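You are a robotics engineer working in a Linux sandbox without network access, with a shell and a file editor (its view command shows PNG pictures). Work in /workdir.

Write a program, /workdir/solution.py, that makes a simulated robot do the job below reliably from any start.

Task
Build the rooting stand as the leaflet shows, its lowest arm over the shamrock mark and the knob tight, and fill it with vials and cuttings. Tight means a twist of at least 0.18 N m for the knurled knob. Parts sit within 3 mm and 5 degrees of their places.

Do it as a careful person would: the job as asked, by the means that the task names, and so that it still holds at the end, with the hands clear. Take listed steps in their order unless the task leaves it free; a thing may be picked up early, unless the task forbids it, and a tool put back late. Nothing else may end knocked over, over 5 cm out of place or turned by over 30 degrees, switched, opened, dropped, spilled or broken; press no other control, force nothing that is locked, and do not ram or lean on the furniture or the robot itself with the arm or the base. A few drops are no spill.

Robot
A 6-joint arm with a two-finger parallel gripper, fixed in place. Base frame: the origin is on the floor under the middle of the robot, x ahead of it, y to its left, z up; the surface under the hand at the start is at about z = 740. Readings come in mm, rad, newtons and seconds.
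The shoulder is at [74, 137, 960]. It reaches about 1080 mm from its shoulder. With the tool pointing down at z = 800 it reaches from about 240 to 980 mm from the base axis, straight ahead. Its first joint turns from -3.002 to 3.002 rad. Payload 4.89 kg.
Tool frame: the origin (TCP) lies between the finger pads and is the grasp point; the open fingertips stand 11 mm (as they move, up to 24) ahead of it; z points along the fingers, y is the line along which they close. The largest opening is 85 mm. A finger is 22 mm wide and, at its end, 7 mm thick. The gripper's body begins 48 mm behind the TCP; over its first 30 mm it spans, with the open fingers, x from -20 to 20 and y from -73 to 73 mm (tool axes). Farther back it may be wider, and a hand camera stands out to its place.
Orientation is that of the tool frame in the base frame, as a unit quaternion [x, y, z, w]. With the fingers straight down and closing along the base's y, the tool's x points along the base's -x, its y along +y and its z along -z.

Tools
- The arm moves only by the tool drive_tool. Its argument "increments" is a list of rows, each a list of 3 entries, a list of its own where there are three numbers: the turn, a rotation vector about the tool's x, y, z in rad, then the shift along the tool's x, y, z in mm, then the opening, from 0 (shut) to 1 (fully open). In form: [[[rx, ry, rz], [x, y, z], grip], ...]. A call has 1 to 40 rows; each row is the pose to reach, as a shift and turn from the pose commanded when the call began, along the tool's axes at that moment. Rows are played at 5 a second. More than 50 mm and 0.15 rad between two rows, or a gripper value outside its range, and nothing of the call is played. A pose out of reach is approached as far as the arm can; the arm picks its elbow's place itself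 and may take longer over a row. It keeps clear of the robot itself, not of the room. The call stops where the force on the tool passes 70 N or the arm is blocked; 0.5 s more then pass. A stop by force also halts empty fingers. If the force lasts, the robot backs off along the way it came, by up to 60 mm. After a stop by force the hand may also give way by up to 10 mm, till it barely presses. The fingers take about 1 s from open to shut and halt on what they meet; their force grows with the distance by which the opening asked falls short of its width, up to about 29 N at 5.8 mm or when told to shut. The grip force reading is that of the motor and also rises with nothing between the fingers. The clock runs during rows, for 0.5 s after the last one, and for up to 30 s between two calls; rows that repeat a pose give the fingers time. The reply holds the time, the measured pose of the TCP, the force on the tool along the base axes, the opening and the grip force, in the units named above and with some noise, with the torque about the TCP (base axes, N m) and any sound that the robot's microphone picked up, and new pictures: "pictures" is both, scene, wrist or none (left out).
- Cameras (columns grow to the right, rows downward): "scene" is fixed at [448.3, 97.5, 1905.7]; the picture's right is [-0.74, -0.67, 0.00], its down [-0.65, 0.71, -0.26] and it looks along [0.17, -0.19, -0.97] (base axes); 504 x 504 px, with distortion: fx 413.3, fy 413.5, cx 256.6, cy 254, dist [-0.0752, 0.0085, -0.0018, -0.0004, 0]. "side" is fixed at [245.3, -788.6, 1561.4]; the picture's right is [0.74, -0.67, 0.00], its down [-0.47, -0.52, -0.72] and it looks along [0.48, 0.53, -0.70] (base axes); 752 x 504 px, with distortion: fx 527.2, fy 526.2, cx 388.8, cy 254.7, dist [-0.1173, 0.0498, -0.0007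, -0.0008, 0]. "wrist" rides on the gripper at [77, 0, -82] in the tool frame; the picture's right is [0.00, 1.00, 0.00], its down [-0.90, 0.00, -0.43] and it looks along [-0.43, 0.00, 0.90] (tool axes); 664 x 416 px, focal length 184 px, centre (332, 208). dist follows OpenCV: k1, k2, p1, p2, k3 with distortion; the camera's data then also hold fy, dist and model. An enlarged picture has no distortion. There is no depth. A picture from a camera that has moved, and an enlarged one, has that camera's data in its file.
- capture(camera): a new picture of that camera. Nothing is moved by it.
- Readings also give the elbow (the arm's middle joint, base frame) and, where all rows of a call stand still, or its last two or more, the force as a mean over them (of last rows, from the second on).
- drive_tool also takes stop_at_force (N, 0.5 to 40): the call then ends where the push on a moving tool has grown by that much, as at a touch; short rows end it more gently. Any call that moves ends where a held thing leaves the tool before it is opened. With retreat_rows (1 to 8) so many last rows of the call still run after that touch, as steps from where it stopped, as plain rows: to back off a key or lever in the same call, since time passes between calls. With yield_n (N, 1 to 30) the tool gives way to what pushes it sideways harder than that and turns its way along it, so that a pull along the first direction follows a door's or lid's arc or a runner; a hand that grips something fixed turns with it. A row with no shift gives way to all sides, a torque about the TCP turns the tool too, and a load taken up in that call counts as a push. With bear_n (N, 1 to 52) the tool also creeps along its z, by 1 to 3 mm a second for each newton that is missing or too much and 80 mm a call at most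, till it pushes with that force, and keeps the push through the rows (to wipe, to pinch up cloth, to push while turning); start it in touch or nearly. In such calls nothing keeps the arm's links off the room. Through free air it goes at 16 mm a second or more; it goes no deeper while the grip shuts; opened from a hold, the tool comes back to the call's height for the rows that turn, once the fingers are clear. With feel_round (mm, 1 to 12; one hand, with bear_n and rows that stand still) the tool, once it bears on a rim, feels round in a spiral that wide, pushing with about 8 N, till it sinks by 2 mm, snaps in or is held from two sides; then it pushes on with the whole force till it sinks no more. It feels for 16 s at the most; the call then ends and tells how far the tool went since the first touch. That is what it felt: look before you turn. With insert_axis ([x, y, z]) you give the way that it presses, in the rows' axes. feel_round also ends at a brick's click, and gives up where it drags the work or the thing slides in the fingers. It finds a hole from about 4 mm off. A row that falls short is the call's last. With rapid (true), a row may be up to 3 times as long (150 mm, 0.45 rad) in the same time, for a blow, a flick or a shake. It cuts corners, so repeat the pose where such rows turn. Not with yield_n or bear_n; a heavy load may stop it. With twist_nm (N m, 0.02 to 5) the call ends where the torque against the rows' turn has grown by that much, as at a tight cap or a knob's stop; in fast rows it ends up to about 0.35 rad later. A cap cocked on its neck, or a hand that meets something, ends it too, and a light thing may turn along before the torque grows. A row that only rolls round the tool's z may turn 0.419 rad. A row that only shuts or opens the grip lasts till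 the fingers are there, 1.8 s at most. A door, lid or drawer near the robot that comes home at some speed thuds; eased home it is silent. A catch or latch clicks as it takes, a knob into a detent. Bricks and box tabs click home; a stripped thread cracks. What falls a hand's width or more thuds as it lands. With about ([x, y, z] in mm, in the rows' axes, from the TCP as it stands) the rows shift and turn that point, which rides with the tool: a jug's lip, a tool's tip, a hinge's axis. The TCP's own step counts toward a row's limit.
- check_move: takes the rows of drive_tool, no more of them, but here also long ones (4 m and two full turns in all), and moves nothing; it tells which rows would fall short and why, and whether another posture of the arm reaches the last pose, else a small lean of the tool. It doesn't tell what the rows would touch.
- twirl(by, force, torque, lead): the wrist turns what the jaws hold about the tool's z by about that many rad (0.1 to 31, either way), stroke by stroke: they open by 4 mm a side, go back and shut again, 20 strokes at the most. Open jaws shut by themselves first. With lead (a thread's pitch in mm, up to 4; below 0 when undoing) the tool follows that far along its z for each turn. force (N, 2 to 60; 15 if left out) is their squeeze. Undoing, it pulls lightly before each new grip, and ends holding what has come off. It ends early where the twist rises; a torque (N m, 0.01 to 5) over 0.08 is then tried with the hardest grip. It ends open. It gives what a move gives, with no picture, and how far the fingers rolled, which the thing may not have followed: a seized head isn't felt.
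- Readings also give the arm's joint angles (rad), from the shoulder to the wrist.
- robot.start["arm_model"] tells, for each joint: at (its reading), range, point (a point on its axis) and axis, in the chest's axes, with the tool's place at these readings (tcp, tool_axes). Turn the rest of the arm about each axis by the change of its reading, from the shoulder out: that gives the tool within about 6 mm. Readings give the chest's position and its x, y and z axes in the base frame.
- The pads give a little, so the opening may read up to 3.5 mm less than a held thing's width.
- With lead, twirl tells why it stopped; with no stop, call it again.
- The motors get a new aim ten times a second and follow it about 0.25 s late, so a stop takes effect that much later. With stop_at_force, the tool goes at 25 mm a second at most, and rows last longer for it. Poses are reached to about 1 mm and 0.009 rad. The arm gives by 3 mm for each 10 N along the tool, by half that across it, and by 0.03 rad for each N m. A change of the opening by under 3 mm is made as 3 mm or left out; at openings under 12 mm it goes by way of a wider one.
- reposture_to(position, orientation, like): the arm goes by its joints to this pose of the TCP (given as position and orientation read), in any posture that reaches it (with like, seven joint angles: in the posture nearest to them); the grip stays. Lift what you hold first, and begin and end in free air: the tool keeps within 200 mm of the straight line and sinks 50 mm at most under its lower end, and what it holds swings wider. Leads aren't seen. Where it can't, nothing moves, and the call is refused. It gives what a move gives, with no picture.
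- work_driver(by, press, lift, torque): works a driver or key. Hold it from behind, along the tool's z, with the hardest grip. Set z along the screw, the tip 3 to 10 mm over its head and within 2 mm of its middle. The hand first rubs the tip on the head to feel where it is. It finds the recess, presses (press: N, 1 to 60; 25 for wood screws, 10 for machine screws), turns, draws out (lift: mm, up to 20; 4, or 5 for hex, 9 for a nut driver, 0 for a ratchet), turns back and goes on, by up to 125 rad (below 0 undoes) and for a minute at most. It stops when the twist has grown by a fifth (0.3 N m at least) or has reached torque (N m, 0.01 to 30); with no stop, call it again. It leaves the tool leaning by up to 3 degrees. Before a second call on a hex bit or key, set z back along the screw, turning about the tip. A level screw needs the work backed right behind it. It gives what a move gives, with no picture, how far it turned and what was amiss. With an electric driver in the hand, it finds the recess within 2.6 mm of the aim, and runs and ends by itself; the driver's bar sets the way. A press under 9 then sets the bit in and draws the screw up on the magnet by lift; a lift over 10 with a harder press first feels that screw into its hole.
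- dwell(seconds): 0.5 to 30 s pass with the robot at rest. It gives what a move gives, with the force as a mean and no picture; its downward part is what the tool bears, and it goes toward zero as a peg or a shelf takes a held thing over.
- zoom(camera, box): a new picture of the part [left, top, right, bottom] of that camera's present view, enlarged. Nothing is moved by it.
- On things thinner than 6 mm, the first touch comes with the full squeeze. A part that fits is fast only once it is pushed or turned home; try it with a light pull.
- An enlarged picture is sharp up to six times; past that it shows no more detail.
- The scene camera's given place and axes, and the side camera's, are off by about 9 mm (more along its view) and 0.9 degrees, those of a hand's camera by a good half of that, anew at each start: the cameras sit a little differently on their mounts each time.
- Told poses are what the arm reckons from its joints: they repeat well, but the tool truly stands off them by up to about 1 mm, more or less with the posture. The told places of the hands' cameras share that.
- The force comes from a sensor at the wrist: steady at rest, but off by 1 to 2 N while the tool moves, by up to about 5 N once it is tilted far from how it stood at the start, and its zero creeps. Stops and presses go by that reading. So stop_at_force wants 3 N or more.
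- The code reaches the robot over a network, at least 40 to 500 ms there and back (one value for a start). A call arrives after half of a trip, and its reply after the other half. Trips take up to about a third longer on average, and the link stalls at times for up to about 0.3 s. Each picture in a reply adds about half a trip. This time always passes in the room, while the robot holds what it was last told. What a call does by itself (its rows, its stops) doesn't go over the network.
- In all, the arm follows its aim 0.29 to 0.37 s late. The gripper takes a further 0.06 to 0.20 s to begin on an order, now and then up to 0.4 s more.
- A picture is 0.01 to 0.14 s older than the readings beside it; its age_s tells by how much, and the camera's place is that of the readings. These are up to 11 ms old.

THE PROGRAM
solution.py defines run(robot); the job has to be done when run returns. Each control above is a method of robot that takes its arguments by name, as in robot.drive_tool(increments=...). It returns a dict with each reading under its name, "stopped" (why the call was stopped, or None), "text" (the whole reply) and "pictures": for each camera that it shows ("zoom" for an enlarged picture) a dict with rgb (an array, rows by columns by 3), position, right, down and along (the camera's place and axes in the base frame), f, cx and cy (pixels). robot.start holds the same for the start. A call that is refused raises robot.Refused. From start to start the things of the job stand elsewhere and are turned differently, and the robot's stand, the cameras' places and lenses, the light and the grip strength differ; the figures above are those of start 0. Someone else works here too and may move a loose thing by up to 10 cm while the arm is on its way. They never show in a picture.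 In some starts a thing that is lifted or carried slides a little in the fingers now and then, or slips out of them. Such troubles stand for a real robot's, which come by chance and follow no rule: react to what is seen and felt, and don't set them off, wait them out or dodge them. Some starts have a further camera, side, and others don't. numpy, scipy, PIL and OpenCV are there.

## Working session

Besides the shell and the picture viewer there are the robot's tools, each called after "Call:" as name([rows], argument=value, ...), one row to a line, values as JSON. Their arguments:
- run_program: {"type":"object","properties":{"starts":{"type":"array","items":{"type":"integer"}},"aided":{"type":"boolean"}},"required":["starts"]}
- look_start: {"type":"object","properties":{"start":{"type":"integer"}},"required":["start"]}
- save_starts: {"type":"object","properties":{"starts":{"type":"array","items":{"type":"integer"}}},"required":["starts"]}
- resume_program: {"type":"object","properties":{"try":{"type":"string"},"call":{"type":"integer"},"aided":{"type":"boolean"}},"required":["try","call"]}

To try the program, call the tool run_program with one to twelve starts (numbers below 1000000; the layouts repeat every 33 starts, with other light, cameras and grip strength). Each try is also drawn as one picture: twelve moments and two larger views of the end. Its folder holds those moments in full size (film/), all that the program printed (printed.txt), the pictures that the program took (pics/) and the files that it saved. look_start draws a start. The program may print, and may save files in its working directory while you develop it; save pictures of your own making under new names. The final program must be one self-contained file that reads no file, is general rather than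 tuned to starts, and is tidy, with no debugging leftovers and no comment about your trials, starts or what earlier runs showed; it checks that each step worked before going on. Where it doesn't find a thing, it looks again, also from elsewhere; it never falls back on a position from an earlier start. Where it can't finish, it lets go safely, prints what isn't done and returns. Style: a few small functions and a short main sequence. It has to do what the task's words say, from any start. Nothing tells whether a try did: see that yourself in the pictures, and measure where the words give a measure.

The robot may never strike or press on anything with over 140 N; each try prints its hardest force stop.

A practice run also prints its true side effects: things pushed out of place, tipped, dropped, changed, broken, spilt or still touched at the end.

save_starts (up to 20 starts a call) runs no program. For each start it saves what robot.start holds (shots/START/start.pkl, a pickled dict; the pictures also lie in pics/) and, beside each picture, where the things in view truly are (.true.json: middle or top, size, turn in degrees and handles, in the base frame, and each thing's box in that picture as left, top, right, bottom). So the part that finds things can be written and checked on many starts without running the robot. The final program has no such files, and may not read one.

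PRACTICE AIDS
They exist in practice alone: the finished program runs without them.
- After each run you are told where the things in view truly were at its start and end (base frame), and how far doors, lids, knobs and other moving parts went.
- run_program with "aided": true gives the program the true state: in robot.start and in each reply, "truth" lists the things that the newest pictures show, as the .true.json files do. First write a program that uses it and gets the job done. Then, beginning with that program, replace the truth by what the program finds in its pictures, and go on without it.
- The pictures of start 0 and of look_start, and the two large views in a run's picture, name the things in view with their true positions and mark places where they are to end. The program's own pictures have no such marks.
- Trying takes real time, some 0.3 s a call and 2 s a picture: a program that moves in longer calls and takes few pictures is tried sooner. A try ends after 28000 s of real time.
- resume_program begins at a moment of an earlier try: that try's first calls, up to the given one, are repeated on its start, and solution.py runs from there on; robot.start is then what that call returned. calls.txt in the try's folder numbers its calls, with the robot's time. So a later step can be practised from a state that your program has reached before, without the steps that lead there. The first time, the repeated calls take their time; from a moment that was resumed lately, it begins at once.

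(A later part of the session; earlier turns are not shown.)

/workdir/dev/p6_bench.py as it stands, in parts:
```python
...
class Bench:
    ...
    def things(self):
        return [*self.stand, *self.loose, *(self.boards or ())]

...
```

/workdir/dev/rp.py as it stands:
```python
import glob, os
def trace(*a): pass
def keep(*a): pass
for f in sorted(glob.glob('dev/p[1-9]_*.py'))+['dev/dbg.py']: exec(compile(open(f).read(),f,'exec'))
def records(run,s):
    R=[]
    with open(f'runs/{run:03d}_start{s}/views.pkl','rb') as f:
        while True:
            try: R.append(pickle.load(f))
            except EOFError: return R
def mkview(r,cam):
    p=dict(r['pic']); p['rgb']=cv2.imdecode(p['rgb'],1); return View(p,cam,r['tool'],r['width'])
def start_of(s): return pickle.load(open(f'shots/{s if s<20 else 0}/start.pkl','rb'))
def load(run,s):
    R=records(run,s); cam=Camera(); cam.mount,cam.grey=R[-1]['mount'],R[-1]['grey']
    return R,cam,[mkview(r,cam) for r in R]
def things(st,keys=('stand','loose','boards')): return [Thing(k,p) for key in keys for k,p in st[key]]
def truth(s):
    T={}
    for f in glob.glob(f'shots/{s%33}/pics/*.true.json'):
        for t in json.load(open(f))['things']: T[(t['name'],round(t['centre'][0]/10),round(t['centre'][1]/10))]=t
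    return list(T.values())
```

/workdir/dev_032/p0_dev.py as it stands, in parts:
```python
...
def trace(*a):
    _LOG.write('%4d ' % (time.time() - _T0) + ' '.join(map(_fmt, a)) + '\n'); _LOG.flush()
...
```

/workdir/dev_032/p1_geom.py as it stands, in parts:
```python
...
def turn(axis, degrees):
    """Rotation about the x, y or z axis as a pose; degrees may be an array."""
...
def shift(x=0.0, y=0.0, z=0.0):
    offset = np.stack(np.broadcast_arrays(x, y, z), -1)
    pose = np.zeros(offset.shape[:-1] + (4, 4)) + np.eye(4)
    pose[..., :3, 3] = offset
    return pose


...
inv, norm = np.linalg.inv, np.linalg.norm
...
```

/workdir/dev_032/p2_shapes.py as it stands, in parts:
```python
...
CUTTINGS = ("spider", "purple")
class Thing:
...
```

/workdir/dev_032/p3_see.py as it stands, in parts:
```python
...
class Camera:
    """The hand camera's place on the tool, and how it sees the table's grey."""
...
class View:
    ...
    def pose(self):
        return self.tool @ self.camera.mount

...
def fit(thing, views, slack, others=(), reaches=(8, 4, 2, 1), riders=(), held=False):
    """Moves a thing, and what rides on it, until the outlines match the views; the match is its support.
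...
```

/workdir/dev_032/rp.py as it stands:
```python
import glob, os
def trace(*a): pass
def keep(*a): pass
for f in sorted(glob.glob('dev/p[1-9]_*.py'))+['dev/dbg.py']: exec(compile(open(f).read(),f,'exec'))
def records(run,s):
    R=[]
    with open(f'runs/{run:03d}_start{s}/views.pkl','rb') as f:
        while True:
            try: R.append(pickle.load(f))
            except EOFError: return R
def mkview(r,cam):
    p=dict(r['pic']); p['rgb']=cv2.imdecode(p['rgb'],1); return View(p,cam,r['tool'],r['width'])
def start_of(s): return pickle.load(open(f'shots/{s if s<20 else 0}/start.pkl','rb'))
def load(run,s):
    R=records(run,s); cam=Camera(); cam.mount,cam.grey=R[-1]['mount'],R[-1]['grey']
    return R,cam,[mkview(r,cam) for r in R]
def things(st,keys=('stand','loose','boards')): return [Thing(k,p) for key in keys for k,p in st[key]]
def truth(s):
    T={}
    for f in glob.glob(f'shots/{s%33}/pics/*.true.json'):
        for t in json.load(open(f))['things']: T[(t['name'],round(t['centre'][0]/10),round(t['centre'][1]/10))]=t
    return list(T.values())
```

```bash
cd /workdir && cat runs/03[0-3]*/trace.txt | awk '$2=="stand" && $3!="moved"{print $3}' | sort -n | head -20 | tr '\n' ' '; echo; cat runs/03[0-3]*/trace.txt | awk '$2=="host"{print $3}' | sort -n | head -20 | tr '\n' ' '; echo; grep -l "stand moved" runs/*/trace.txt; grep -h "stand moved" runs/*/trace.txt
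cat > dev/t23.py <<'EOF'
exec(open('dev/t5.py').read())
rng=np.random.default_rng(1)
def sup(stand,others,views):
    stand=[Thing(p.kind,p.pose) for p in stand]; clamped=any(p.kind=='knob' for p in stand)
    firm=[p for p in stand if p.kind not in CUTTINGS and (clamped or p.kind!='arm')]
    return fit(firm[0],views,(3,3,.3,.01,.01,.7),stand+others,(6,3,2,1),firm[1:]).support
s=int(sys.argv[1]); L=open(f'runs/033_start{s}/trace.txt').read().split('\n'); R=records(33,s); T=[];F=[]
for i,l in enumerate(L):
    if l[5:].startswith('stand ') and 'moved' not in l:
      for k in (slice(-2,None),slice(-3,-2)):
        ids=[int(x.split()[2]) for x in L[:i] if ' view ' in x][k]; r=R[ids[-1]]
        if k.stop and norm(r['tool'][:2,3]-r['state']['stand'][0][1][:2,3])>120: continue
        cam=Camera(); cam.mount,cam.grey=r['mount'],r['grey']; views=[mkview(R[k],cam) for k in ids]
        stand=things(r['state'],('stand',)); others=things(r['state'],('loose','boards'))+([Thing(r['load'][0],r['tool']@r['load'][1])] if r['load'] else [])
        T.append((round(sup(stand,others,views),2),len(views),len(stand)))
        for _ in range(1):
            a=rng.uniform(0,360); d=rng.uniform(15,100); mv=stand[0].pose@turn('z',a)@shift(d)@turn('z',-a+rng.uniform(-20,20))@inv(stand[0].pose)
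            F.append((round(sup([Thing(p.kind,mv@p.pose) for p in stand],others,views),2),len(views),len(stand),round(d)))
print(s,'true low',[(float(a),b,c) for a,b,c in sorted(T)[:4]],'moved high',[(float(a),b,c,d) for a,b,c,d in sorted(F)[-3:]])
EOF
for s in 18 3 12 8 15 1; do echo $s; done | OMP_NUM_THREADS=1 xargs -P 2 -n 1 python3 dev/t23.py
```

```text
0.30 0.33 0.33 0.33 0.34 0.34 0.35 0.35 0.35 0.35 0.36 0.37 0.37 0.37 0.37 0.38 0.38 0.38 0.38 0.39 
0.00 0.00 0.00 0.00 0.00 0.00 0.00 0.00 0.00 0.00 0.00 0.00 0.00 0.00 0.00 0.00 0.00 0.00 0.00 0.00 
runs/033_start1/trace.txt
1947 stand moved 0.61 [198.88, 443.21, 740.64] [-0.04, -0.45, 0.49, 0.0, 0.0, 0.0]
3 true low [(0.41, 2, 3), (0.44, 2, 8), (0.46, 2, 1), (0.47, 2, 10)] moved high [(0.08, 1, 13, 37), (0.11, 2, 18, 28), (0.16, 1, 16, 16)]
18 true low [(0.58, 2, 9), (0.59, 2, 7), (0.59, 2, 8), (0.6, 2, 11)] moved high [(0.11, 1, 15, 22), (0.15, 1, 18, 28), (0.2, 1, 16, 16)]
12 true low [(0.3, 2, 3), (0.35, 2, 5), (0.37, 2, 1), (0.37, 2, 7)] moved high [(0.12, 1, 18, 51), (0.15, 2, 18, 28), (0.16, 1, 16, 16)]
8 true low [(0.28, 1, 18), (0.34, 2, 8), (0.39, 2, 3), (0.41, 2, 10)] moved high [(0.07, 2, 11, 25), (0.09, 1, 20, 20), (0.23, 1, 16, 16)]
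15 true low [(0.0, 1, 16), (0.0, 1, 18), (0.38, 2, 10), (0.42, 2, 18)] moved high [(0.06, 1, 15, 22), (0.06, 2, 17, 86), (0.07, 2, 11, 25)]
1 true low [(0.0, 1, 19), (0.48, 2, 10), (0.53, 2, 18), (0.56, 2, 2)] moved high [(0.07, 2, 15, 22), (0.09, 2, 19, 20), (0.12, 2, 15, 16)]
```

```bash
cd /workdir && for f in runs/033*/trace.txt; do awk -v f=$f '/STEP/{s=$3" "$4} $2=="host" && $3<0.3 {print f, s, $0}' $f; done | cut -c1-160 | head -30; cat dev/t16.py; cat dev/t20.py
```

```text
runs/033_start1/trace.txt 16 purple 2093 host 0.00 [-0.0, -0.0, 0.0] [0.0, -0.0, 0.0]
runs/033_start1/trace.txt 17 spider 2135 host 0.00 [0.0, 0.0, 0.0] [0.0, -0.0, -0.0]
runs/033_start12/trace.txt 16 purple 2023 host 0.01 [0.01, -0.02, -0.0] [-0.0, -0.0, 0.0]
runs/033_start13/trace.txt 16 purple 1936 host 0.00 [-0.0, -0.0, 0.0] [0.0, -0.0, -0.0]
runs/033_start13/trace.txt 17 spider 1988 host 0.00 [0.0, -0.0, 0.0] [0.0, 0.0, 0.0]
runs/033_start15/trace.txt 18 purple 2195 host 0.00 [0.0, 0.0, -0.0] [-0.0, -0.0, 0.0]
runs/033_start19/trace.txt 18 purple 2055 host 0.00 [0.0, 0.0, 0.0] [-0.0, -0.0, -0.0]
runs/033_start2/trace.txt 16 purple 2024 host 0.00 [0.0, 0.0, 0.0] [-0.0, 0.0, 0.0]
runs/033_start2/trace.txt 17 spider 2068 host 0.00 [0.0, -0.0, 0.0] [0.0, -0.0, 0.0]
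runs/033_start3/trace.txt 16 purple 1965 host 0.00 [-0.0, 0.0, 0.0] [0.0, -0.0, -0.0]
runs/033_start8/trace.txt 17 spider 2163 host 0.00 [-0.0, 0.0, 0.0] [-0.0, -0.0, -0.0]
import re,glob,sys
for f in sorted(sum([glob.glob(f'runs/{r}_start*/trace.txt') for r in sys.argv[1:]],[])):
    L=open(f).read().split('\n'); out=[]
    for i,l in enumerate(L):
        m=re.search(r'choice (spider|purple) .*tilt (-?\d+) at (.*)',l)
        if m:
            j=i+1; ws=[]; hom=''; res='?'; z=''
            while j<len(L) and 'STEP' not in L[j]:
                x=L[j]
                if 'homing' in x: hom=re.search(r'\[(.*?)\]',x).group(1).split()[-1]
                w=re.search(r'play 3 \[.*? (\S+)\] .* w (2\d\.\d+) (\S+) t \S+ (\w*)',x)
                if w and res=='?': ws.append('%s/%s%s'%(w.group(2)[:-1],w.group(3)[:-1],'!' if w.group(4) else '')); z=w.group(1)
                if ' load ' in x and res=='?': res='ok'
                if 'SETBACK' in x: res+=' '+x.split('SETBACK')[1]
                j+=1
            if ws: print(f[5:16],m.group(1)[:2],m.group(2),m.group(3),'dz',hom,'z',z,' '.join(ws),res)
exec(open('dev/t5.py').read())
np.set_printoptions(precision=1,suppress=True,linewidth=200)
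for run,s in [(33,s) for s in (3,12,13,8,15,2,18,19,4,0,9,1)]+[(32,s) for s in (5,6,7,10,11,16)]:
    R=records(run,s); r=next(r for r in R if r["state"] and r["state"]["loose"]); st=r['state']; out=[]
    for t in things(st,('loose',)):
        if t.kind in CUTTINGS:
            low=apply(t.pose,t.shape.solids[0].corners)[:,2].min()-st['level']
            # closest pair of later homing views
            last=[x for x in R if x['load'] and x['load'][0]==t.kind and norm((x['tool']@x['load'][1])[:2,3]-t.pose[:2,3])<12]
            low2=apply(last[0]['tool']@last[0]['load'][1],t.shape.solids[0].corners)[:,2].min()-45-st['level'] if last else np.nan
            out.append('%s %.1f/%.1f t%d'%(t.kind[:2],low,low2,np.degrees(np.arcsin(t.pose[2,2]))))
    print(s,'level %.1f'%st['level'],' | '.join(out))
```

```bash
cd /workdir && grep -v "view \|  play" runs/033_start9/trace.txt | awk '/STEP 18 purple 0/,0' | cut -c1-220 | sed 's/\[foot.*\[purple/.. [purple/' | head -90
```

```text
2039 STEP 18 purple 0
2042 choice purple [793.0, 677.0, 754.0] cost 13.58 grip 1.31 place inf tilt 117 at [-17.0, -0.0, 1.0]
2049 homing 0.82 0.82 [0.71, 0.99, 0.62] []
2051 homing 0.86 0.86 [0.12, -0.42, 1.51] []
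2059 load 0.91 0.91 [0.32, -0.37, 0.51] [-0.2, 1.28, 0.4]
2060 put down purple [593.65, 127.65, 753.47] 0.01
2061   route 8 0.44 24.54 [27.07, 34.15]
2072 load 0.65 0.65 [0.62, 0.4, -0.41] [0.2, 0.13, -0.42]
2088 map [[purple [592.0, 146.0, 756.0] 0.84]]
2088 STEP 18 purple 1
2088 choice purple [592.0, 146.0, 756.0] cost 0.99 grip 0.86 place 0.10 tilt -72 at [14.0, 0.0, 20.0]
2091 homing 0.92 0.93 [-0.89, -0.28, -1.57] []
2093 homing 0.89 0.85 [-0.45, 0.13, -0.26] []
2100 load 0.14 0.14 [-0.22, -0.03, -0.05] [0.01, -0.01, -0.02]
2100 SETBACK the fingers are empty
2100 STEP 18 purple 2
2115 map [[purple [591.0, 146.0, 757.0] 0.79]]
2115 STEP 18 purple 3
2116 choice purple [591.0, 146.0, 757.0] cost 1.88 grip 1.33 place 0.53 tilt 63 at [-13.0, 0.0, 23.0]
2121 homing 0.88 0.88 [0.82, -0.71, -3.23] []
2123 homing 0.88 0.91 [-0.08, 0.02, -2.04] []
2131 load 0.04 0.04 [-0.79, 0.0, -0.9] [-0.0, -0.8, -0.0]
2131 SETBACK the fingers are empty
2131 STEP 18 purple 4
2144 map [[purple [590.0, 147.0, 756.0] 0.79]]
2144 STEP 18 purple 5
2144 choice purple [590.0, 147.0, 756.0] cost 2.93 grip 1.82 place 0.39 tilt -90 at [21.0, 0.0, 13.0]
2147 homing 0.94 0.94 [-0.81, 0.48, -1.8] []
2149 homing 0.89 0.88 [0.26, 0.57, -0.83] []
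2155 load 0.06 0.06 [2.3, -0.02, 1.03] [0.0, -0.26, -0.02]
2155 SETBACK the fingers are empty
2155 STEP 18 purple 6
2168 map [[purple [589.0, 149.0, 755.0] 0.73]]
2168 STEP 18 purple 7
2169 choice purple [589.0, 149.0, 755.0] cost 3.04 grip 1.66 place 0.14 tilt -81 at [20.0, 0.0, 17.0]
2172 homing 0.93 0.92 [-0.2, -0.07, -5.13] []
2172 SETBACK the grip is not free after all
2172 STEP 18 purple 8
2173 choice purple [589.0, 149.0, 750.0] cost 4.56 grip 3.42 place 0.04 tilt -45 at [16.0, 0.0, 27.0]
2175 homing 0.96 0.96 [-1.59, -3.2, 0.63] []
2177 homing 0.85 0.86 [0.26, 0.15, 4.28] []
2181 load 0.20 0.20 [-1.87, 0.02, -1.22] [-0.02, -0.49, 0.02]
2181 SETBACK the fingers are empty
2181 STEP 18 purple 9
2193 map [[purple [590.0, 149.0, 754.0] 0.79]]
2193 STEP 18 purple 10
2194 choice purple [590.0, 149.0, 754.0] cost 4.14 grip 2.03 place 0.12 tilt 54 at [-15.0, 0.0, 25.0]
2198 homing 0.90 0.91 [0.65, -2.63, -1.07] []
2200 homing 0.88 0.92 [-1.04, -1.15, 1.64] []
2205 load 0.00 0.00 [-0.0, 0.0, 0.0] [0.0, 0.0, 0.0]
2205 SETBACK the fingers are empty
2205 STEP 18 purple 11
2215 map [[purple [589.0, 149.0, 758.0] 0.78]]
```

```bash
cd /workdir && python3 dev/t16.py 033 | cut -c1-170; awk '/STEP 18 purple 0/,/STEP 18 purple 2/' runs/033_start9/trace.txt | cut -c1-230
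```

```text
033_start0/ sp 72 [-14.0, 0.0, 20.0] dz 0.51 z 771.70 25.2/1.1 25.2/0.5 ok
033_start0/ pu -72 [14.0, 0.0, 20.0] dz -0.85 z 768.20 25.2/0.1 25.2/0.5 ok
033_start0/ sp -90 [15.0, 0.0, 13.0] dz -2.71 z 768.90 24.9/0.8! 24.9/0.8 ok
033_start0/ sp -63 [13.0, 0.0, 23.0] dz 0.01 z 769.70 27.2/0.9! 25.2/0.6 25.2/1.3 ok
033_start0/ pu -108 [17.0, 0.0, 5.0] dz -0.84 z 770.40 24.4/1.3 24.4/1.7 ok
033_start0/ pu -72 [14.0, 0.0, 20.0] dz -1.31 z 771.30 24.9/0.9! 24.9/0.4 ok
033_start1/ sp 81 [-14.0, 0.0, 17.0] dz -0.85 z 771.00 25.2/0.6 25.2/0.7 ok
033_start1/ pu 90 [-15.0, 0.0, 13.0] dz 0.34 z 781.30 25.2/1.3! 25.2/0.8 ok
033_start1/ sp 90 [-15.0, 0.0, 13.0] dz -0.72 z 771.00 25.7/0.5 25.7/0.8 ok
033_start1/ pu 99 [-22.0, 0.0, 9.0] dz -0.89 z 775.00 24.7/1.5 24.7/1.3 ok
033_start12 sp 108 [-17.0, 0.0, 5.0] dz -1.6 z 771.70 25.2/1.0 25.2/1.1 ok
033_start12 sp -72 [14.0, 0.0, 20.0] dz -2.13 z 769.30 25.2/0.3 25.2/0.8 ok
033_start12 pu 81 [-14.0, 0.0, 17.0] dz 0.57 z 771.00 25.2/0.4 25.2/0.1 ok
033_start12 pu -81 [20.0, 0.0, 17.0] dz 0.17 z 774.10 24.8/1.4 24.8/0.9 ok
033_start12 sp -72 [14.0, 0.0, 20.0] dz -0.42 z 769.20 24.8/1.0 24.8/0.9 ok
033_start12 pu -72 [14.0, 0.0, 20.0] dz 1.04 z 768.80 25.2/0.3 25.2/0.1 ok
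033_start13 sp -72 [14.0, 0.0, 20.0] dz 1.33 z 770.70 25.0/0.6 25.0/0.6 ok
033_start13 pu 81 [-14.0, 0.0, 17.0] dz 0.58 z 770.70 25.3/0.6 25.3/0.4 ok
033_start13 sp 63 [-13.0, 0.0, 23.0] dz 2.99 z 770.10 27.5/1.1! 25.3/0.4 25.3/0.7 ok
033_start13 pu 117 [-23.0, -0.0, 1.0] dz 0.28 z 774.80 25.3/0.2! 25.3/0.3 ok  the fingers are empty
033_start13 pu -117 [23.0, -0.0, 1.0] dz -0.86 z 775.40 24.3/1.0 24.3/0.5 ok
033_start13 pu 63 [-19.0, 0.0, 23.0] dz 4.7 z 773.20 24.0/0.0 24.0/0.1 ok  the fingers are empty
033_start13 pu 72 [-20.0, 0.0, 20.0] dz 7.65 z 775.40 24.0/0.1 24.0/0.1 ok  the fingers are empty
033_start15 sp 99 [-22.0, 0.0, 9.0] dz 3.82 z 775.00 24.9/1.4 24.3/1.1 ok
033_start15 pu -72 [14.0, 0.0, 20.0] dz 1.31 z 772.40 24.9/1.0 24.9/0.6 ok
033_start15 sp 99 [-19.0, 0.0, 9.0] dz 1.01 z 774.20 25.3/0.2 25.3/0.4 ok
033_start15 pu 90 [-18.0, 0.0, 13.0] dz -0.71 z 771.40 25.3/1.1 25.3/0.3 ok
033_start18 sp -72 [14.0, 0.0, 20.0] dz 0.03 z 769.70 24.8/1.0 24.8/0.4 ok
033_start18 pu -63 [13.0, 0.0, 23.0] dz 0.34 z 769.80 25.2/1.3 25.2/0.2 ok
033_start18 sp -72 [14.0, 0.0, 20.0] dz -1.02 z 770.00 25.2/0.5! 25.2/0.4 ok
033_start18 pu -72 [17.0, 0.0, 20.0] dz 1.08 z 771.30 25.6/0.0! 25.6/1.2 ok
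033_start19 sp -72 [14.0, 0.0, 20.0] dz 1.1 z 771.40 25.2/1.0 25.2/0.8 ok
033_start19 pu -54 [12.0, 0.0, 25.0] dz -1.3 z 767.70 25.2/0.7 25.2/1.1 ok
033_start19 sp -81 [14.0, 0.0, 17.0] dz -0.43 z 770.70 25.2/0.1 25.2/0.6 ok
033_start19 pu 90 [-15.0, 0.0, 13.0] dz -1.99 z 769.70 27.5/0.7! 25.2/0.7 24.8/0.8 ok
033_start2/ sp 81 [-14.0, 0.0, 17.0] dz 0.73 z 770.70 24.8/0.7 24.8/0.3 ok
033_start2/ pu 81 [-14.0, 0.0, 17.0] dz 0.05 z 770.10 25.2/1.2 25.2/0.4 ok
033_start2/ sp 72 [-14.0, 0.0, 20.0] dz -0.22 z 769.70 28.0/1.1! 25.2/0.2 25.2/1.0 ok
033_start2/ pu 81 [-20.0, 0.0, 17.0] dz 0.55 z 774.80 25.6/0.1! 25.6/0.9 ok
033_start3/ sp -72 [14.0, 0.0, 20.0] dz 0.82 z 768.90 25.3/1.0 25.3/0.0 ok
033_start3/ pu 81 [-14.0, 0.0, 17.0] dz 1.03 z 769.50 25.3/0.9 25.3/0.7 ok
033_start3/ sp 117 [-17.0, -0.0, 1.0] dz 1.49 z 771.00 26.0/2.4! 25.3/0.7 ok
033_start3/ sp -63 [13.0, 0.0, 23.0] dz 2.23 z 771.30 25.3/2.9! 24.9/1.1 ok
033_start3/ pu -99 [22.0, 0.0, 9.0] dz -1.22 z 784.20 24.9/1.0 24.9/0.9 ok
033_start3/ pu -72 [14.0, 0.0, 20.0] dz -0.97 z 771.30 28.3/0.5! 24.3/0.6 24.3/0.3 ok
033_start8/ sp -63 [13.0, 0.0, 23.0] dz 2.83 z 770.30 24.9/0.8 24.9/0.6 ok
033_start8/ pu -72 [14.0, 0.0, 20.0] dz 0.12 z 769.60 25.2/1.0 24.9/0.4 ok
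033_start8/ sp 90 [-21.0, 0.0, 13.0] dz -0.48 z 774.30 25.2/0.8 25.2/0.0 ok  the fingers are empty
033_start8/ sp -81 [20.0, 0.0, 17.0] dz 0.98 z 774.20 25.2/0.9! 24.9/0.4 ok  the fingers are empty
033_start8/ sp -99 [22.0, 0.0, 9.0] dz -1.24 z 774.80 25.2/1.7! 25.2/0.8 ok
033_start8/ sp 81 [-14.0, 0.0, 17.0] dz -0.36 z 772.00 24.9/1.4 24.9/0.9 ok
033_start8/ pu -72 [14.0, 0.0, 20.0] dz 1.13 z 770.80 24.9/1.3 24.9/0.3 ok
033_start9/ sp -72 [14.0, 0.0, 20.0] dz 1.72 z 770.80 24.8/0.7 24.8/0.3 ok
033_start9/ pu -72 [14.0, 0.0, 20.0] dz 1.84 z 769.50 24.8/0.6 24.8/0.7 ok
033_start9/ sp -72 [17.0, 0.0, 20.0] dz 2.75 z 772.40 24.8/1.0 25.2/0.3 ok
033_start9/ pu 117 [-17.0, -0.0, 1.0] dz 1.51 z 770.80 25.6/0.7 25.2/1.4 ok
033_start9/ pu -72 [14.0, 0.0, 20.0] dz -0.26 z 770.20 24.8/0.0! 24.8/0.1 ok  the fingers are empty
033_start9/ pu 63 [-13.0, 0.0, 23.0] dz -2.04 z 769.30 24.8/0.2 24.8/0.4 ok  the fingers are empty
033_start9/ pu -90 [21.0, 0.0, 13.0] dz -0.83 z 773.30 24.8/0.1 24.8/0.4 ok  the fingers are empty
033_start9/ pu -45 [16.0, 0.0, 27.0] dz 4.28 z 771.20 24.8/0.0 24.8/0.1 ok  the fingers are empty
033_start9/ pu 54 [-15.0, 0.0, 25.0] dz 1.64 z 770.60 24.8/0.1 24.8/0.0 ok  the fingers are empty
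2039 STEP 18 purple 0
2042 choice purple [793.0, 677.0, 754.0] cost 13.58 grip 1.31 place inf tilt 117 at [-17.0, -0.0, 1.0]
2046   play 20 [611.70 597.30 858.50] miss [0.05, 0.64, 0.18] [-0.11, 0.22, 0.04] F [1.0, 2.0, 0.1] T [-0.25 0.09 0.18] w 40.00 0.10 t 1317.90  
2048   play 15 [694.80 573.60 834.30] miss [0.38, 0.29, 0.24] [-0.24, 0.13, -0.19] F [0.8, 0.6, 1.6] T [-0.16 0.11 0.09] w 40.00 0.00 t 1322.20  
2048 view 139
2049 homing 0.82 0.82 [0.71, 0.99, 0.62] []
2050   play 6 [785.90 632.60 804.70] miss [-0.34, -0.58, 0.05] [-0.05, -0.16, 0.11] F [0.4, 0.3, 1.2] T [-0.12 0.03 0.08] w 40.00 0.00 t 1325.20  
2050 view 140
2051 homing 0.86 0.86 [0.12, -0.42, 1.51] []
2051   play 4 [784.30 643.10 796.40] miss [-0.13, 0.55, -0.44] [0.04, 0.19, -0.16] F [0.8, 0.4, 1.1] T [-0.10 0.10 0.09] w 40.00 0.00 t 1327.90  
2053   play 8 5 [789.50 659.10 771.00] miss [0.31, -0.28, 0.01] [0.22, 0.18, -0.19] F [0.7, 0.4, 1.5] T [-0.13 0.09 0.09] w 40.00 0.00 t 1330.70  
2054   play 3 [789.50 659.00 770.80] miss [-0.18, -0.05, 0.12] [0.0, 0.0, 0.0] F [1.0, 0.5, 1.5] T [-0.14 0.13 0.10] w 25.60 0.70 t 1332.80  
2056   play 3 [789.50 659.10 770.80] miss [0.09, 0.0, 0.05] [0.0, 0.0, 0.0] F [0.6, 0.4, 1.6] T [-0.12 0.09 0.08] w 25.20 1.40 t 1334.50  
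2058   play 10 12 [789.20 659.20 815.90] miss [0.18, -0.26, -0.09] [-0.04, -0.02, 0.15] F [1.0, 0.8, 0.9] T [-0.13 0.12 0.10] w 25.20 0.40 t 1337.60  
2059 view 141
2059 load 0.91 0.91 [0.32, -0.37, 0.51] [-0.2, 1.28, 0.4]
2060 put down purple [593.65, 127.65, 753.47] 0.01
2061   route 8 0.44 24.54 [27.07, 34.15]
2067   play 27 [592.70 127.20 818.10] miss [1.67, -0.98, -1.34] [-0.14, -0.21, 0.26] F [1.0, 1.2, 1.0] T [-0.20 0.09 0.12] w 25.20 0.20 t 1345.80  
2071   play 20 4 [593.50 126.60 766.10] miss [3.87, -0.18, -5.87] [0.15, -0.21, -0.16] F [1.2, 1.7, 1.5] T [-0.21 0.07 0.12] w 25.20 1.20 t 1350.80 stopped in row 20: the held thing left the tool; the commanded pose is now the mea
2072 view 142
2072 load 0.65 0.65 [0.62, 0.4, -0.41] [0.2, 0.13, -0.42]
2073   play 3 4 [593.40 126.60 766.10] miss [3.87, -0.28, -5.87] [0.15, -0.21, -0.16] F [0.8, 1.8, 1.5] T [-0.21 0.04 0.10] w 25.20 0.60 t 1353.00 stopped in row 3: the force on the tool changed by as much as was asked; the comman
2074   play 3 [593.40 126.60 766.10] miss [0.0, -0.0, 0.0] [-0.0, 0.0, 0.0] F [0.9, 1.3, 1.4] T [-0.24 0.08 0.11] w 48.00 0.00 t 1355.20  
2075   play 3 [593.40 126.60 766.10] miss [0.0, -0.0, 0.0] [-0.0, 0.0, 0.0] F [1.1, 1.1, 1.0] T [-0.19 0.11 0.13] w 48.00 0.00 t 1357.00  
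2076   play 7 [593.70 101.80 803.80] miss [-0.51, -0.15, -0.12] [-0.0, 0.0, 0.0] F [1.2, 1.2, 0.1] T [-0.14 0.13 0.13] w 48.00 0.10 t 1359.50  
2078   play 8 [560.60 32.90 985.00] miss [-0.66, -0.13, 0.33] [-0.02, 0.21, 0.21] F [1.1, 1.0, 1.2] T [-0.19 0.12 0.14] w 48.00 0.10 t 1362.40  
2078 view 143
2080   play 11 [567.20 232.10 996.90] miss [-0.04, 0.53, -0.36] [-0.23, -0.11, 0.14] F [0.0, -0.2, -0.9] T [0.03 -0.03 0.00] w 48.00 0.10 t 1366.50  
2081 view 144
2083   play 15 [506.70 118.60 996.20] miss [0.12, 0.18, 0.34] [0.0, 0.0, -0.15] F [0.3, 1.1, -0.7] T [-0.14 0.03 0.00] w 48.00 0.00 t 1371.50  
2083 view 145
2085   play 15 [620.60 57.70 996.50] miss [0.96, 0.06, 0.04] [-0.3, -0.2, 0.3] F [-0.2, 0.4, -1.4] T [-0.06 -0.05 -0.01] w 48.00 0.00 t 1376.40  
2086 view 146
2088 map [[purple [592.0, 146.0, 756.0] 0.84]]
2088 STEP 18 purple 1
2088 choice purple [592.0, 146.0, 756.0] cost 0.99 grip 0.86 place 0.10 tilt -72 at [14.0, 0.0, 20.0]
2091   play 9 [685.30 231.20 881.00] miss [-0.28, 1.05, -0.39] [0.21, -0.02, -0.16] F [-0.2, 0.1, -0.6] T [-0.03 -0.04 0.00] w 40.00 0.10 t 1382.40  
2091 view 147
2091 homing 0.92 0.93 [-0.89, -0.28, -1.57] []
2093   play 9 [591.10 155.00 812.70] miss [0.33, -0.4, 0.22] [0.18, 0.24, -0.09] F [-0.4, 0.6, -0.4] T [-0.09 -0.07 0.00] w 40.00 0.00 t 1386.10  
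2093 view 148
2093 homing 0.89 0.85 [-0.45, 0.13, -0.26] []
2094   play 3 [593.10 154.50 799.00] miss [-0.65, 0.11, 0.11] [-0.08, -0.2, -0.09] F [-0.2, 0.3, -1.0] T [-0.06 -0.03 0.00] w 40.00 0.00 t 1388.60  
2095   play 8 5 [592.20 147.40 770.50] miss [0.14, -0.11, -0.51] [-0.08, -0.21, -0.0] F [-0.2, 0.8, -1.0] T [-0.16 -0.03 0.01] w 40.00 0.00 t 1391.40  
2097   play 3 [592.30 147.10 770.10] miss [0.22, -0.1, 0.45] [-0.01, 0.16, 0.0] F [-0.1, 0.5, -0.5] T [-0.09 -0.03 0.00] w 24.80 0.00 t 1393.60 stopped in row 3: the held thing left the tool; the commanded pose is now the measured
2098   play 3 [592.40 147.10 770.20] miss [0.03, -0.09, -0.1] [0.0, -0.0, 0.0] F [0.0, 0.7, -0.5] T [-0.13 -0.01 0.00] w 24.80 0.10 t 1395.50  
2099   play 9 12 [592.20 147.30 814.70] miss [-0.32, 0.15, 0.45] [0.0, -0.0, 0.0] F [-0.2, 0.4, -1.8] T [-0.13 -0.04 -0.02] w 24.80 0.10 t 1398.40  
2100 view 149
2100 load 0.14 0.14 [-0.22, -0.03, -0.05] [0.01, -0.01, -0.02]
2100 SETBACK the fingers are empty
2100 STEP 18 purple 2
```

```bash
cd /workdir && python3 dev/t16.py 03[0-2] 02[5-9] | grep -E " 2[0-3]\.[0-9]/" | cut -c1-200; cat dev/exp_cycles.py; ls runs | tail -100 | tr '\n' ' '
```

```text
032_start2/ pu -63 [13.0, 0.0, 23.0] dz 2.43 z 771.60 25.2/2.0! 21.6/14.1 24.4/1.5 ok
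    rng = np.random.default_rng(SEED)
    for where, tilt, asks, cycles in PLAN:
        thing = min((t for t in bench.loose if t.kind in CUTTINGS), key=lambda t: norm(t.middle[:2] - where))
        hold = HOLDS[thing.kind]
        grip = hold.grips[[j for j, g in enumerate(hold.grips) if abs(bearing([-g[2, 2], g[2, 0]]) - tilt) < 2][0]]
        trace("CYC cutting at", where, "tilt", tilt, asks, grip[:3, 3].round())
        for n in range(cycles):
            frames = frames_of(thing)
            thing.pose = frames[pick_costs(bench, bench.room(without=thing), hold, frames @ grip, -3).argmin()]
            hand.opening = hold.opening
            bench.travel(backed(thing.pose @ grip))
            before = thing.pose
            fit(thing, [hand.shoot(thing.middle, 60)], (8, 8, .5, 5, 5, 15), bench.things, (6, 3, 2, 1))
            moved = unscrew(inv(before) @ thing.pose)
            off = rng.uniform(-1, 1, 3) * JITTER
            tool = thing.pose @ shift(*off) @ grip
            hand.move(backed(tool, 10), step=15); hand.feel(tool, 4, 5)
            log = []
            for ask in asks:
                hand.opening = ask
                r = hand.drive([np.zeros(6)] * 3)
                log.append("%.1f/%.1f%s" % (hand.width, hand.squeeze, "!" if r["stopped"] else ""))
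            trace("CYC", where[0], "moved", moved[:3].round(0), "off", off.round(1), *log, "F", hand.force[2], r.get("sound") or "")
            hand.opening = hold.opening; hand.drive([np.zeros(6)] * 3)
            hand.move(backed(hand.pose), step=15)
002_start0 003_start0 004_start0 005_start0 006_start0 007_start0 008_start1 008_start12 008_start14 008_start15 008_start16 008_start19 008_start3 008_start4 009_start12 010_start0 010_start10 010_start11 010_start13 010_start17 010_start2 010_start3 010_start5 010_start6 010_start7 010_start8 010_start9 011_start1 011_start13 011_start14 011_start16 011_start18 011_start19 011_start3 011_start4 011_start5 011_start6 011_start7 011_start9 012_start0 012_start6 013_start2 013_start7 014_start7 015_start7 016_start7 017_start7 018_start7 019_start7 020_start7 021_start7 022_start7 023_start7 024_start7 025_start1 025_start3 025_start6 025_start7 026_start1 026_start13 026_start14 026_start7 027_start0 027_start1 027_start12 027_start13 027_start14 027_start17 027_start3 027_start4 027_start5 027_start9 028_start7 029_start7 030_start9 031_start12 032_start10 032_start11 032_start12 032_start13 032_start15 032_start16 032_start2 032_start3 032_start5 032_start6 032_start7 032_start8 033_start0 033_start1 033_start12 033_start13 033_start15 033_start18 033_start19 033_start2 033_start3 033_start4 033_start8 033_start9 
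```

```bash
cd /workdir && grep -n -B8 -A8 "w 21.60" runs/032_start2/trace.txt | cut -c1-250; grep -h CYC runs/0*/trace.txt | wc -l; for f in $(grep -l CYC runs/0*/trace.txt); do echo $f; grep CYC $f | cut -c1-170 | awk 'NR%3==1 || /cutting at/' | head -40; done
```

```text
841-1997 view 186
842-1997 homing 0.91 0.89 [0.18, -0.16, 2.43] []
843-1998   play 3 [357.30 -186.90 799.70] miss [-0.23, -0.52, -0.42] [0.16, -0.06, 0.2] F [-0.6, 0.5, -1.0] T [-0.07 -0.02 0.07] w 40.00 0.00 t 1452.70  
844-1999   play 8 5 [345.00 -183.70 771.60] miss [0.51, 0.31, 0.4] [-0.36, -0.15, -0.14] F [0.0, 0.0, -0.8] T [-0.01 0.05 0.03] w 40.00 0.10 t 1455.10  
845-2001 PRESS  of base, trunk or arm so far: 53 N
846-stop
847-2001   play 3 [344.90 -183.70 771.60] miss [0.09, -0.01, 0.04] [0.0, 0.0, 0.0] F [0.0, 0.4, -0.6] T [-0.07 0.03 0.05] w 25.20 2.00 t 1457.20 stopped in row 3: the held thing left the tool; the commanded pose is now the measured one 
848-2003 PRESS  of base, trunk or arm so far: 53 N
849:2003   play 3 [344.80 -183.70 771.60] miss [0.09, -0.01, 0.04] [0.0, 0.0, 0.0] F [0.1, 0.2, -0.6] T [-0.04 0.04 0.04] w 21.60 14.10 t 1459.20  
850-2004   play 3 [344.80 -183.60 771.60] miss [0.0, 0.1, 0.01] [0.0, 0.0, 0.0] F [-0.2, 0.4, -0.8] T [-0.06 0.01 0.05] w 24.40 1.50 t 1460.60  
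851-2006   play 10 12 [344.70 -183.40 816.20] miss [-0.05, 0.17, 0.42] [-0.0, 0.0, 0.0] F [0.4, 0.0, -1.0] T [-0.01 0.09 0.03] w 24.40 1.80 t 1463.30  
852-2007 view 187
853-2007 load 0.88 0.88 [-0.84, 0.36, 1.57] [-0.18, -0.73, 0.34]
854-2011   play 22 [409.00 -67.70 1040.90] miss [-0.19, -0.45, -0.15] [0.0, 0.12, -0.04] F [-2.6, 3.2, 2.4] T [-0.48 -0.13 -0.44] w 24.40 1.60 t 1468.70  
855-2012 view 188
856-2014   play 6 [443.50 -100.80 1010.50] miss [-0.16, 0.06, -0.09] [-0.05, 0.21, -0.01] F [-2.1, 3.9, 2.5] T [-0.53 -0.11 -0.41] w 24.40 2.00 t 1471.00  
857-2014 view 189
60
runs/024_start7/trace.txt
 103 CYC cutting at [557 191] tilt -63 [29.50 26.50 23.30 23.30] [13.0, 0.0, 23.0]
 137 CYC 557 moved [-1.0, -1.0, 1.0] off [1.3, -0.3, 0.2] 29.7/0.0 26.3/0.1 23.2/2.3 23.2/1.7 F 0.60 
 172 CYC 557 moved [-0.0, 1.0, 0.0] off [-0.2, -1.1, -0.5] 29.1/0.1 26.3/0.1 23.5/3.1 23.2/1.7 F 1.20 
 208 CYC 557 moved [-1.0, 1.0, 3.0] off [1.8, 0.7, 0.2] 30.0/0.1 26.9/0.1 23.5/1.4 23.5/1.2 F 0.00 
 244 CYC 557 moved [-0.0, -1.0, 0.0] off [1.1, 0.3, 2.1] 29.1/1.1 26.3/0.1 24.1/1.2 24.1/0.3 F 0.50 
 271 CYC cutting at [890 257] tilt 81 [30.50 27.50 24.20 24.20] [-14.0, 0.0, 17.0]
 303 CYC 890 moved [0.0, -0.0, 0.0] off [-1.4, 1.0, 0.9] 30.0/0.1 27.2/0.0 24.9/1.0 24.9/0.6 F 0.30 
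 337 CYC 890 moved [0.0, -1.0, 1.0] off [1.4, 1.1, -0.1] 30.8/0.0 27.7/0.0 24.4/0.9! 24.4/0.7 F 0.60 
 369 CYC 890 moved [0.0, 1.0, -0.0] off [-1.1, 0.4, 1.5] 30.5/0.1 27.2/0.1 24.4/0.0 24.4/0.2 F 0.60 
 397 CYC 890 moved [-0.0, 0.0, 0.0] off [-1.9, 0.5, 2.1] 30.5/0.1 27.2/0.1 24.1/0.0 24.1/0.0 F 1.40 
 420 CYC cutting at [850 403] tilt -72 [30.50 27.50 24.20 24.20] [14.0, 0.0, 20.0]
 456 CYC 850 moved [-0.0, -0.0, 0.0] off [0.8, -1.0, -0.5] 30.0/0.1 27.2/0.0 24.4/0.7 24.4/0.8 F 0.70 
 490 CYC 850 moved [0.0, -0.0, 0.0] off [0.9, 0.5, -0.3] 30.5/0.0 27.7/0.0 24.4/0.1! 24.9/0.2 F -0.30 
 522 CYC 850 moved [0.0, 0.0, -0.0] off [2.0, -0.8, -1.2] 30.8/0.0 27.7/0.1 24.9/0.6 24.9/0.8 F 1.00 
 555 CYC 850 moved [-0.0, -1.0, 0.0] off [-0.3, 0.5, -0.2] 30.0/0.1 27.2/0.1 24.4/0.1 24.4/0.4 F 0.80 
 579 CYC cutting at [484 408] tilt 90 [29.50 26.50 23.30 23.30] [-15.0, 0.0, 13.0]
 613 CYC 484 moved [-0.0, -1.0, 0.0] off [1.9, 0.8, 1.5] 29.1/0.0 26.0/0.0 23.5/1.6 23.5/1.3 F 1.30 
 648 CYC 484 moved [-0.0, -0.0, 0.0] off [-0.0, -0.9, -1.8] 29.1/0.1 26.0/0.1 24.1/2.2 23.5/2.0 F 0.30 
 682 CYC 484 moved [-0.0, -0.0, 0.0] off [1.9, -0.3, -1.0] 29.1/0.0 26.0/0.0 23.5/2.2 23.5/1.4 F 1.00 
 716 CYC 484 moved [0.0, -1.0, 0.0] off [1.4, -0.3, 2.4] 30.0/0.1 26.9/0.0 23.5/1.8 23.5/1.2 F 0.80 
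```

```bash
cd /workdir && grep CYC runs/024_start7/trace.txt | cut -c6-150; cat runs/024_start7/printed.txt | tail; ls runs/024_start7 runs/023_start7; grep -h "w 2[0-9]\.[0-9]0 " runs/02[0-3]_start7/trace.txt | wc -l
```

```text
CYC cutting at [557 191] tilt -63 [29.50 26.50 23.30 23.30] [13.0, 0.0, 23.0]
CYC 557 moved [0.0, -1.0, 0.0] off [0.0, 1.4, -1.8] 29.1/0.0 26.3/0.4 24.9/2.7! 25.5/0.9! F 0.40 
CYC 557 moved [-0.0, 1.0, 0.0] off [1.8, -0.6, -0.4] 30.0/0.0 27.2/0.1 24.1/1.7 23.5/1.2 F -0.20 
CYC 557 moved [-1.0, -1.0, 1.0] off [1.3, -0.3, 0.2] 29.7/0.0 26.3/0.1 23.2/2.3 23.2/1.7 F 0.60 
CYC 557 moved [1.0, -0.0, 1.0] off [-1.9, 0.8, 0.2] 30.0/0.1 25.5/0.3 23.5/1.5 23.5/1.5 F 0.70 
CYC 557 moved [0.0, 1.0, 2.0] off [-0.7, 0.9, -1.0] 29.1/0.0 26.3/0.0 23.5/2.7 23.5/1.9 F 0.20 
CYC 557 moved [-0.0, 1.0, 0.0] off [-0.2, -1.1, -0.5] 29.1/0.1 26.3/0.1 23.5/3.1 23.2/1.7 F 1.20 
CYC 557 moved [0.0, -0.0, 1.0] off [-1.2, -0.7, 1.3] 29.1/0.0 26.0/0.0 23.5/2.4 23.5/1.7 F 1.20 
CYC 557 moved [-0.0, -0.0, 3.0] off [-0.9, -0.0, 2.4] 29.1/0.0 26.3/0.1 24.4/2.3! 24.1/2.0 F 0.90 
CYC 557 moved [-1.0, 1.0, 3.0] off [1.8, 0.7, 0.2] 30.0/0.1 26.9/0.1 23.5/1.4 23.5/1.2 F 0.00 
CYC 557 moved [1.0, 1.0, 0.0] off [-0.9, -1.0, 2.3] 29.1/0.0 26.3/0.1 23.5/2.5 23.2/2.5 F 0.70 
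CYC 557 moved [-0.0, -1.0, 4.0] off [0.1, -1.2, 0.6] 29.1/0.1 26.9/1.2 23.2/2.4 23.2/1.7 F 2.60 
CYC 557 moved [-0.0, -1.0, 0.0] off [1.1, 0.3, 2.1] 29.1/1.1 26.3/0.1 24.1/1.2 24.1/0.3 F 0.50 
CYC 557 moved [-1.0, 1.0, 2.0] off [-1.8, 0.1, -0.2] 29.7/0.0 26.3/0.1 26.0/0.8! 19.9/16.5 F 0.80 
CYC 557 moved [0.0, 0.0, 1.0] off [-1.8, 0.4, 1.8] 29.7/0.0 26.3/0.0 24.4/1.0! 23.5/0.4 F 0.10 
CYC cutting at [890 257] tilt 81 [30.50 27.50 24.20 24.20] [-14.0, 0.0, 17.0]
CYC 890 moved [1.0, -1.0, -1.0] off [0.4, -0.7, 1.7] 30.5/0.0 27.7/0.2 24.9/0.3! 24.9/0.2 F 0.30 
CYC 890 moved [0.0, -0.0, 0.0] off [0.0, 0.0, 1.3] 30.8/0.0 28.0/0.0 24.4/1.3 24.4/1.5 F 0.60 
CYC 890 moved [0.0, -0.0, 0.0] off [-1.4, 1.0, 0.9] 30.0/0.1 27.2/0.0 24.9/1.0 24.9/0.6 F 0.30 
CYC 890 moved [0.0, 2.0, 0.0] off [1.1, -0.9, 1.5] 30.5/0.2 27.7/0.1 28.8/1.0! 24.9/0.8 F 0.80 
CYC 890 moved [0.0, -1.0, 1.0] off [-1.2, -1.3, 1.8] 30.8/0.1 27.7/0.1 31.9/1.5! 24.9/0.8 F 0.50 
CYC 890 moved [0.0, -1.0, 1.0] off [1.4, 1.1, -0.1] 30.8/0.0 27.7/0.0 24.4/0.9! 24.4/0.7 F 0.60 
CYC 890 moved [0.0, 1.0, 0.0] off [-0.9, -1.5, 0.7] 30.5/0.1 27.2/0.2 24.4/0.0! 24.4/0.3 F 0.80 
CYC 890 moved [0.0, -1.0, 1.0] off [0.9, 1.0, -1.1] 30.5/0.1 27.2/0.0 24.4/0.1 24.4/0.2 F 0.90 
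CYC 890 moved [0.0, 1.0, -0.0] off [-1.1, 0.4, 1.5] 30.5/0.1 27.2/0.1 24.4/0.0 24.4/0.2 F 0.60 
CYC 890 moved [-0.0, 0.0, 1.0] off [1.9, -1.0, -0.1] 30.5/0.0 27.2/0.0 24.4/0.0 24.4/0.0 F 0.50 
CYC 890 moved [0.0, -1.0, 0.0] off [1.6, -0.2, 0.4] 30.5/0.1 27.2/0.2 24.4/0.1 24.4/0.1 F 0.20 
CYC 890 moved [-0.0, 0.0, 0.0] off [-1.9, 0.5, 2.1] 30.5/0.1 27.2/0.1 24.1/0.0 24.1/0.0 F 1.40 
CYC 890 moved [0.0, 1.0, -1.0] off [1.3, 1.2, 0.8] 30.0/0.1 27.2/0.1 24.1/0.0 24.1/0.0 F 0.60 
CYC 890 moved [-0.0, 1.0, 0.0] off [-1.0, 0.8, -1.4] 30.0/0.0 27.2/0.0 24.4/0.4 24.4/0.4 F 1.00 
CYC cutting at [850 403] tilt -72 [30.50 27.50 24.20 24.20] [14.0, 0.0, 20.0]
CYC 850 moved [0.0, 0.0, -0.0] off [1.3, -1.3, 1.6] 30.5/0.0 27.2/0.0 25.5/1.7! 24.9/0.1! F -0.20 
CYC 850 moved [-0.0, -2.0, 1.0] off [-1.3, -0.4, -0.9] 30.8/0.0 27.7/0.1 24.4/0.5 24.4/0.8 F 0.90 
CYC 850 moved [-0.0, -0.0, 0.0] off [0.8, -1.0, -0.5] 30.0/0.1 27.2/0.0 24.4/0.7 24.4/0.8 F 0.70 
CYC 850 moved [0.0, -1.0, -0.0] off [-2.0, -0.7, -0.4] 30.5/0.0 27.2/0.0 24.9/0.3 24.4/0.2 F 1.00 
CYC 850 moved [-0.0, -1.0, 0.0] off [-1.6, 0.4, -0.6] 30.5/0.1 27.7/0.1 24.9/0.7 24.9/0.5 F 1.00 
CYC 850 moved [0.0, -0.0, 0.0] off [0.9, 0.5, -0.3] 30.5/0.0 27.7/0.0 24.4/0.1! 24.9/0.2 F -0.30 
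CYC 850 moved [-0.0, 0.0, 0.0] off [1.5, 0.4, 1.6] 30.5/0.0 27.7/0.0 24.4/0.3 24.4/0.6 F 0.90 
CYC 850 moved [0.0, -0.0, 0.0] off [-0.6, 0.1, -1.5] 30.5/0.1 27.7/0.1 24.9/0.4 24.9/0.2 F 0.00 
CYC 850 moved [0.0, 0.0, -0.0] off [2.0, -0.8, -1.2] 30.8/0.0 27.7/0.1 24.9/0.6 24.9/0.8 F 1.00 
CYC 850 moved [-0.0, -1.0, 0.0] off [-1.7, -0.7, 1.3] 30.8/0.0 28.0/0.0 24.1/0.0 24.1/0.0 F 0.80 
CYC 850 moved [-0.0, -1.0, 1.0] off [0.8, -1.1, -0.6] 30.8/0.1 28.0/0.0 24.4/0.9 24.4/0.7 F 0.40 
CYC 850 moved [-0.0, -1.0, 0.0] off [-0.3, 0.5, -0.2] 30.0/0.1 27.2/0.1 24.4/0.1 24.4/0.4 F 0.80 
CYC 850 moved [0.0, 0.0, -0.0] off [0.3, 1.0, 1.1] 30.5/0.1 27.2/0.0 24.4/0.4 24.4/0.3 F 0.40 
CYC 850 moved [-0.0, 0.0, 0.0] off [-0.5, -0.2, -0.7] 30.5/0.1 27.2/0.1 24.4/0.4 24.4/0.1 F 0.20 
CYC cutting at [484 408] tilt 90 [29.50 26.50 23.30 23.30] [-15.0, 0.0, 13.0]
CYC 484 moved [1.0, -0.0, -1.0] off [-1.6, -0.9, -1.1] 29.1/0.1 26.9/0.4 24.4/1.7! 24.1/1.3 F 0.30 
CYC 484 moved [0.0, -1.0, 0.0] off [-0.7, -0.6, 0.4] 29.7/0.0 26.9/0.1 23.5/2.8 23.2/1.9 F 1.50 
CYC 484 moved [-0.0, -1.0, 0.0] off [1.9, 0.8, 1.5] 29.1/0.0 26.0/0.0 23.5/1.6 23.5/1.3 F 1.30 
CYC 484 moved [0.0, 1.0, 0.0] off [1.0, 0.3, 2.1] 29.7/0.1 26.3/0.0 28.0/1.5! 23.5/0.9 F 0.00 
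CYC 484 moved [0.0, 0.0, 0.0] off [0.8, 0.0, -2.1] 29.1/0.0 26.3/0.1 24.1/2.2 23.5/1.9 F 0.80 
CYC 484 moved [-0.0, -0.0, 0.0] off [-0.0, -0.9, -1.8] 29.1/0.1 26.0/0.1 24.1/2.2 23.5/2.0 F 0.30 
CYC 484 moved [-0.0, -1.0, 0.0] off [0.0, 0.9, -1.0] 29.1/0.0 26.0/0.1 23.5/2.3 23.5/1.7 F 0.90 
CYC 484 moved [0.0, 1.0, 0.0] off [1.1, 0.1, -1.8] 29.1/0.1 26.0/0.0 24.1/1.6 23.5/1.7 F 0.40 
CYC 484 moved [-0.0, -0.0, 0.0] off [1.9, -0.3, -1.0] 29.1/0.0 26.0/0.0 23.5/2.2 23.5/1.4 F 1.00 
CYC 484 moved [-0.0, -1.0, 0.0] off [1.4, -1.1, 1.2] 29.1/0.1 26.3/0.0 24.1/1.3 24.1/1.5 F 1.20 
CYC 484 moved [-0.0, -1.0, 0.0] off [-1.2, -0.3, -1.3] 29.7/0.1 26.9/0.1 23.5/2.2 23.5/1.9 F 1.30 
CYC 484 moved [0.0, -1.0, 0.0] off [1.4, -0.3, 2.4] 30.0/0.1 26.9/0.0 23.5/1.8 23.5/1.2 F 0.80 
CYC 484 moved [0.0, -0.0, -0.0] off [0.5, 0.6, 0.1] 29.1/0.1 26.3/0.0 23.5/1.8 23.5/1.5 F 1.20 
CYC 484 moved [-0.0, 1.0, 0.0] off [-0.8, -0.3, 2.2] 29.1/0.0 26.0/0.0 24.1/1.2 24.1/0.8 F 1.10 
runs/023_start7:
calls.txt
film
film.png
pics
printed.txt
solution.py
trace.txt
views.pkl

runs/024_start7:
calls.txt
film
film.png
pics
printed.txt
solution.py
trace.txt
views.pkl
10
```

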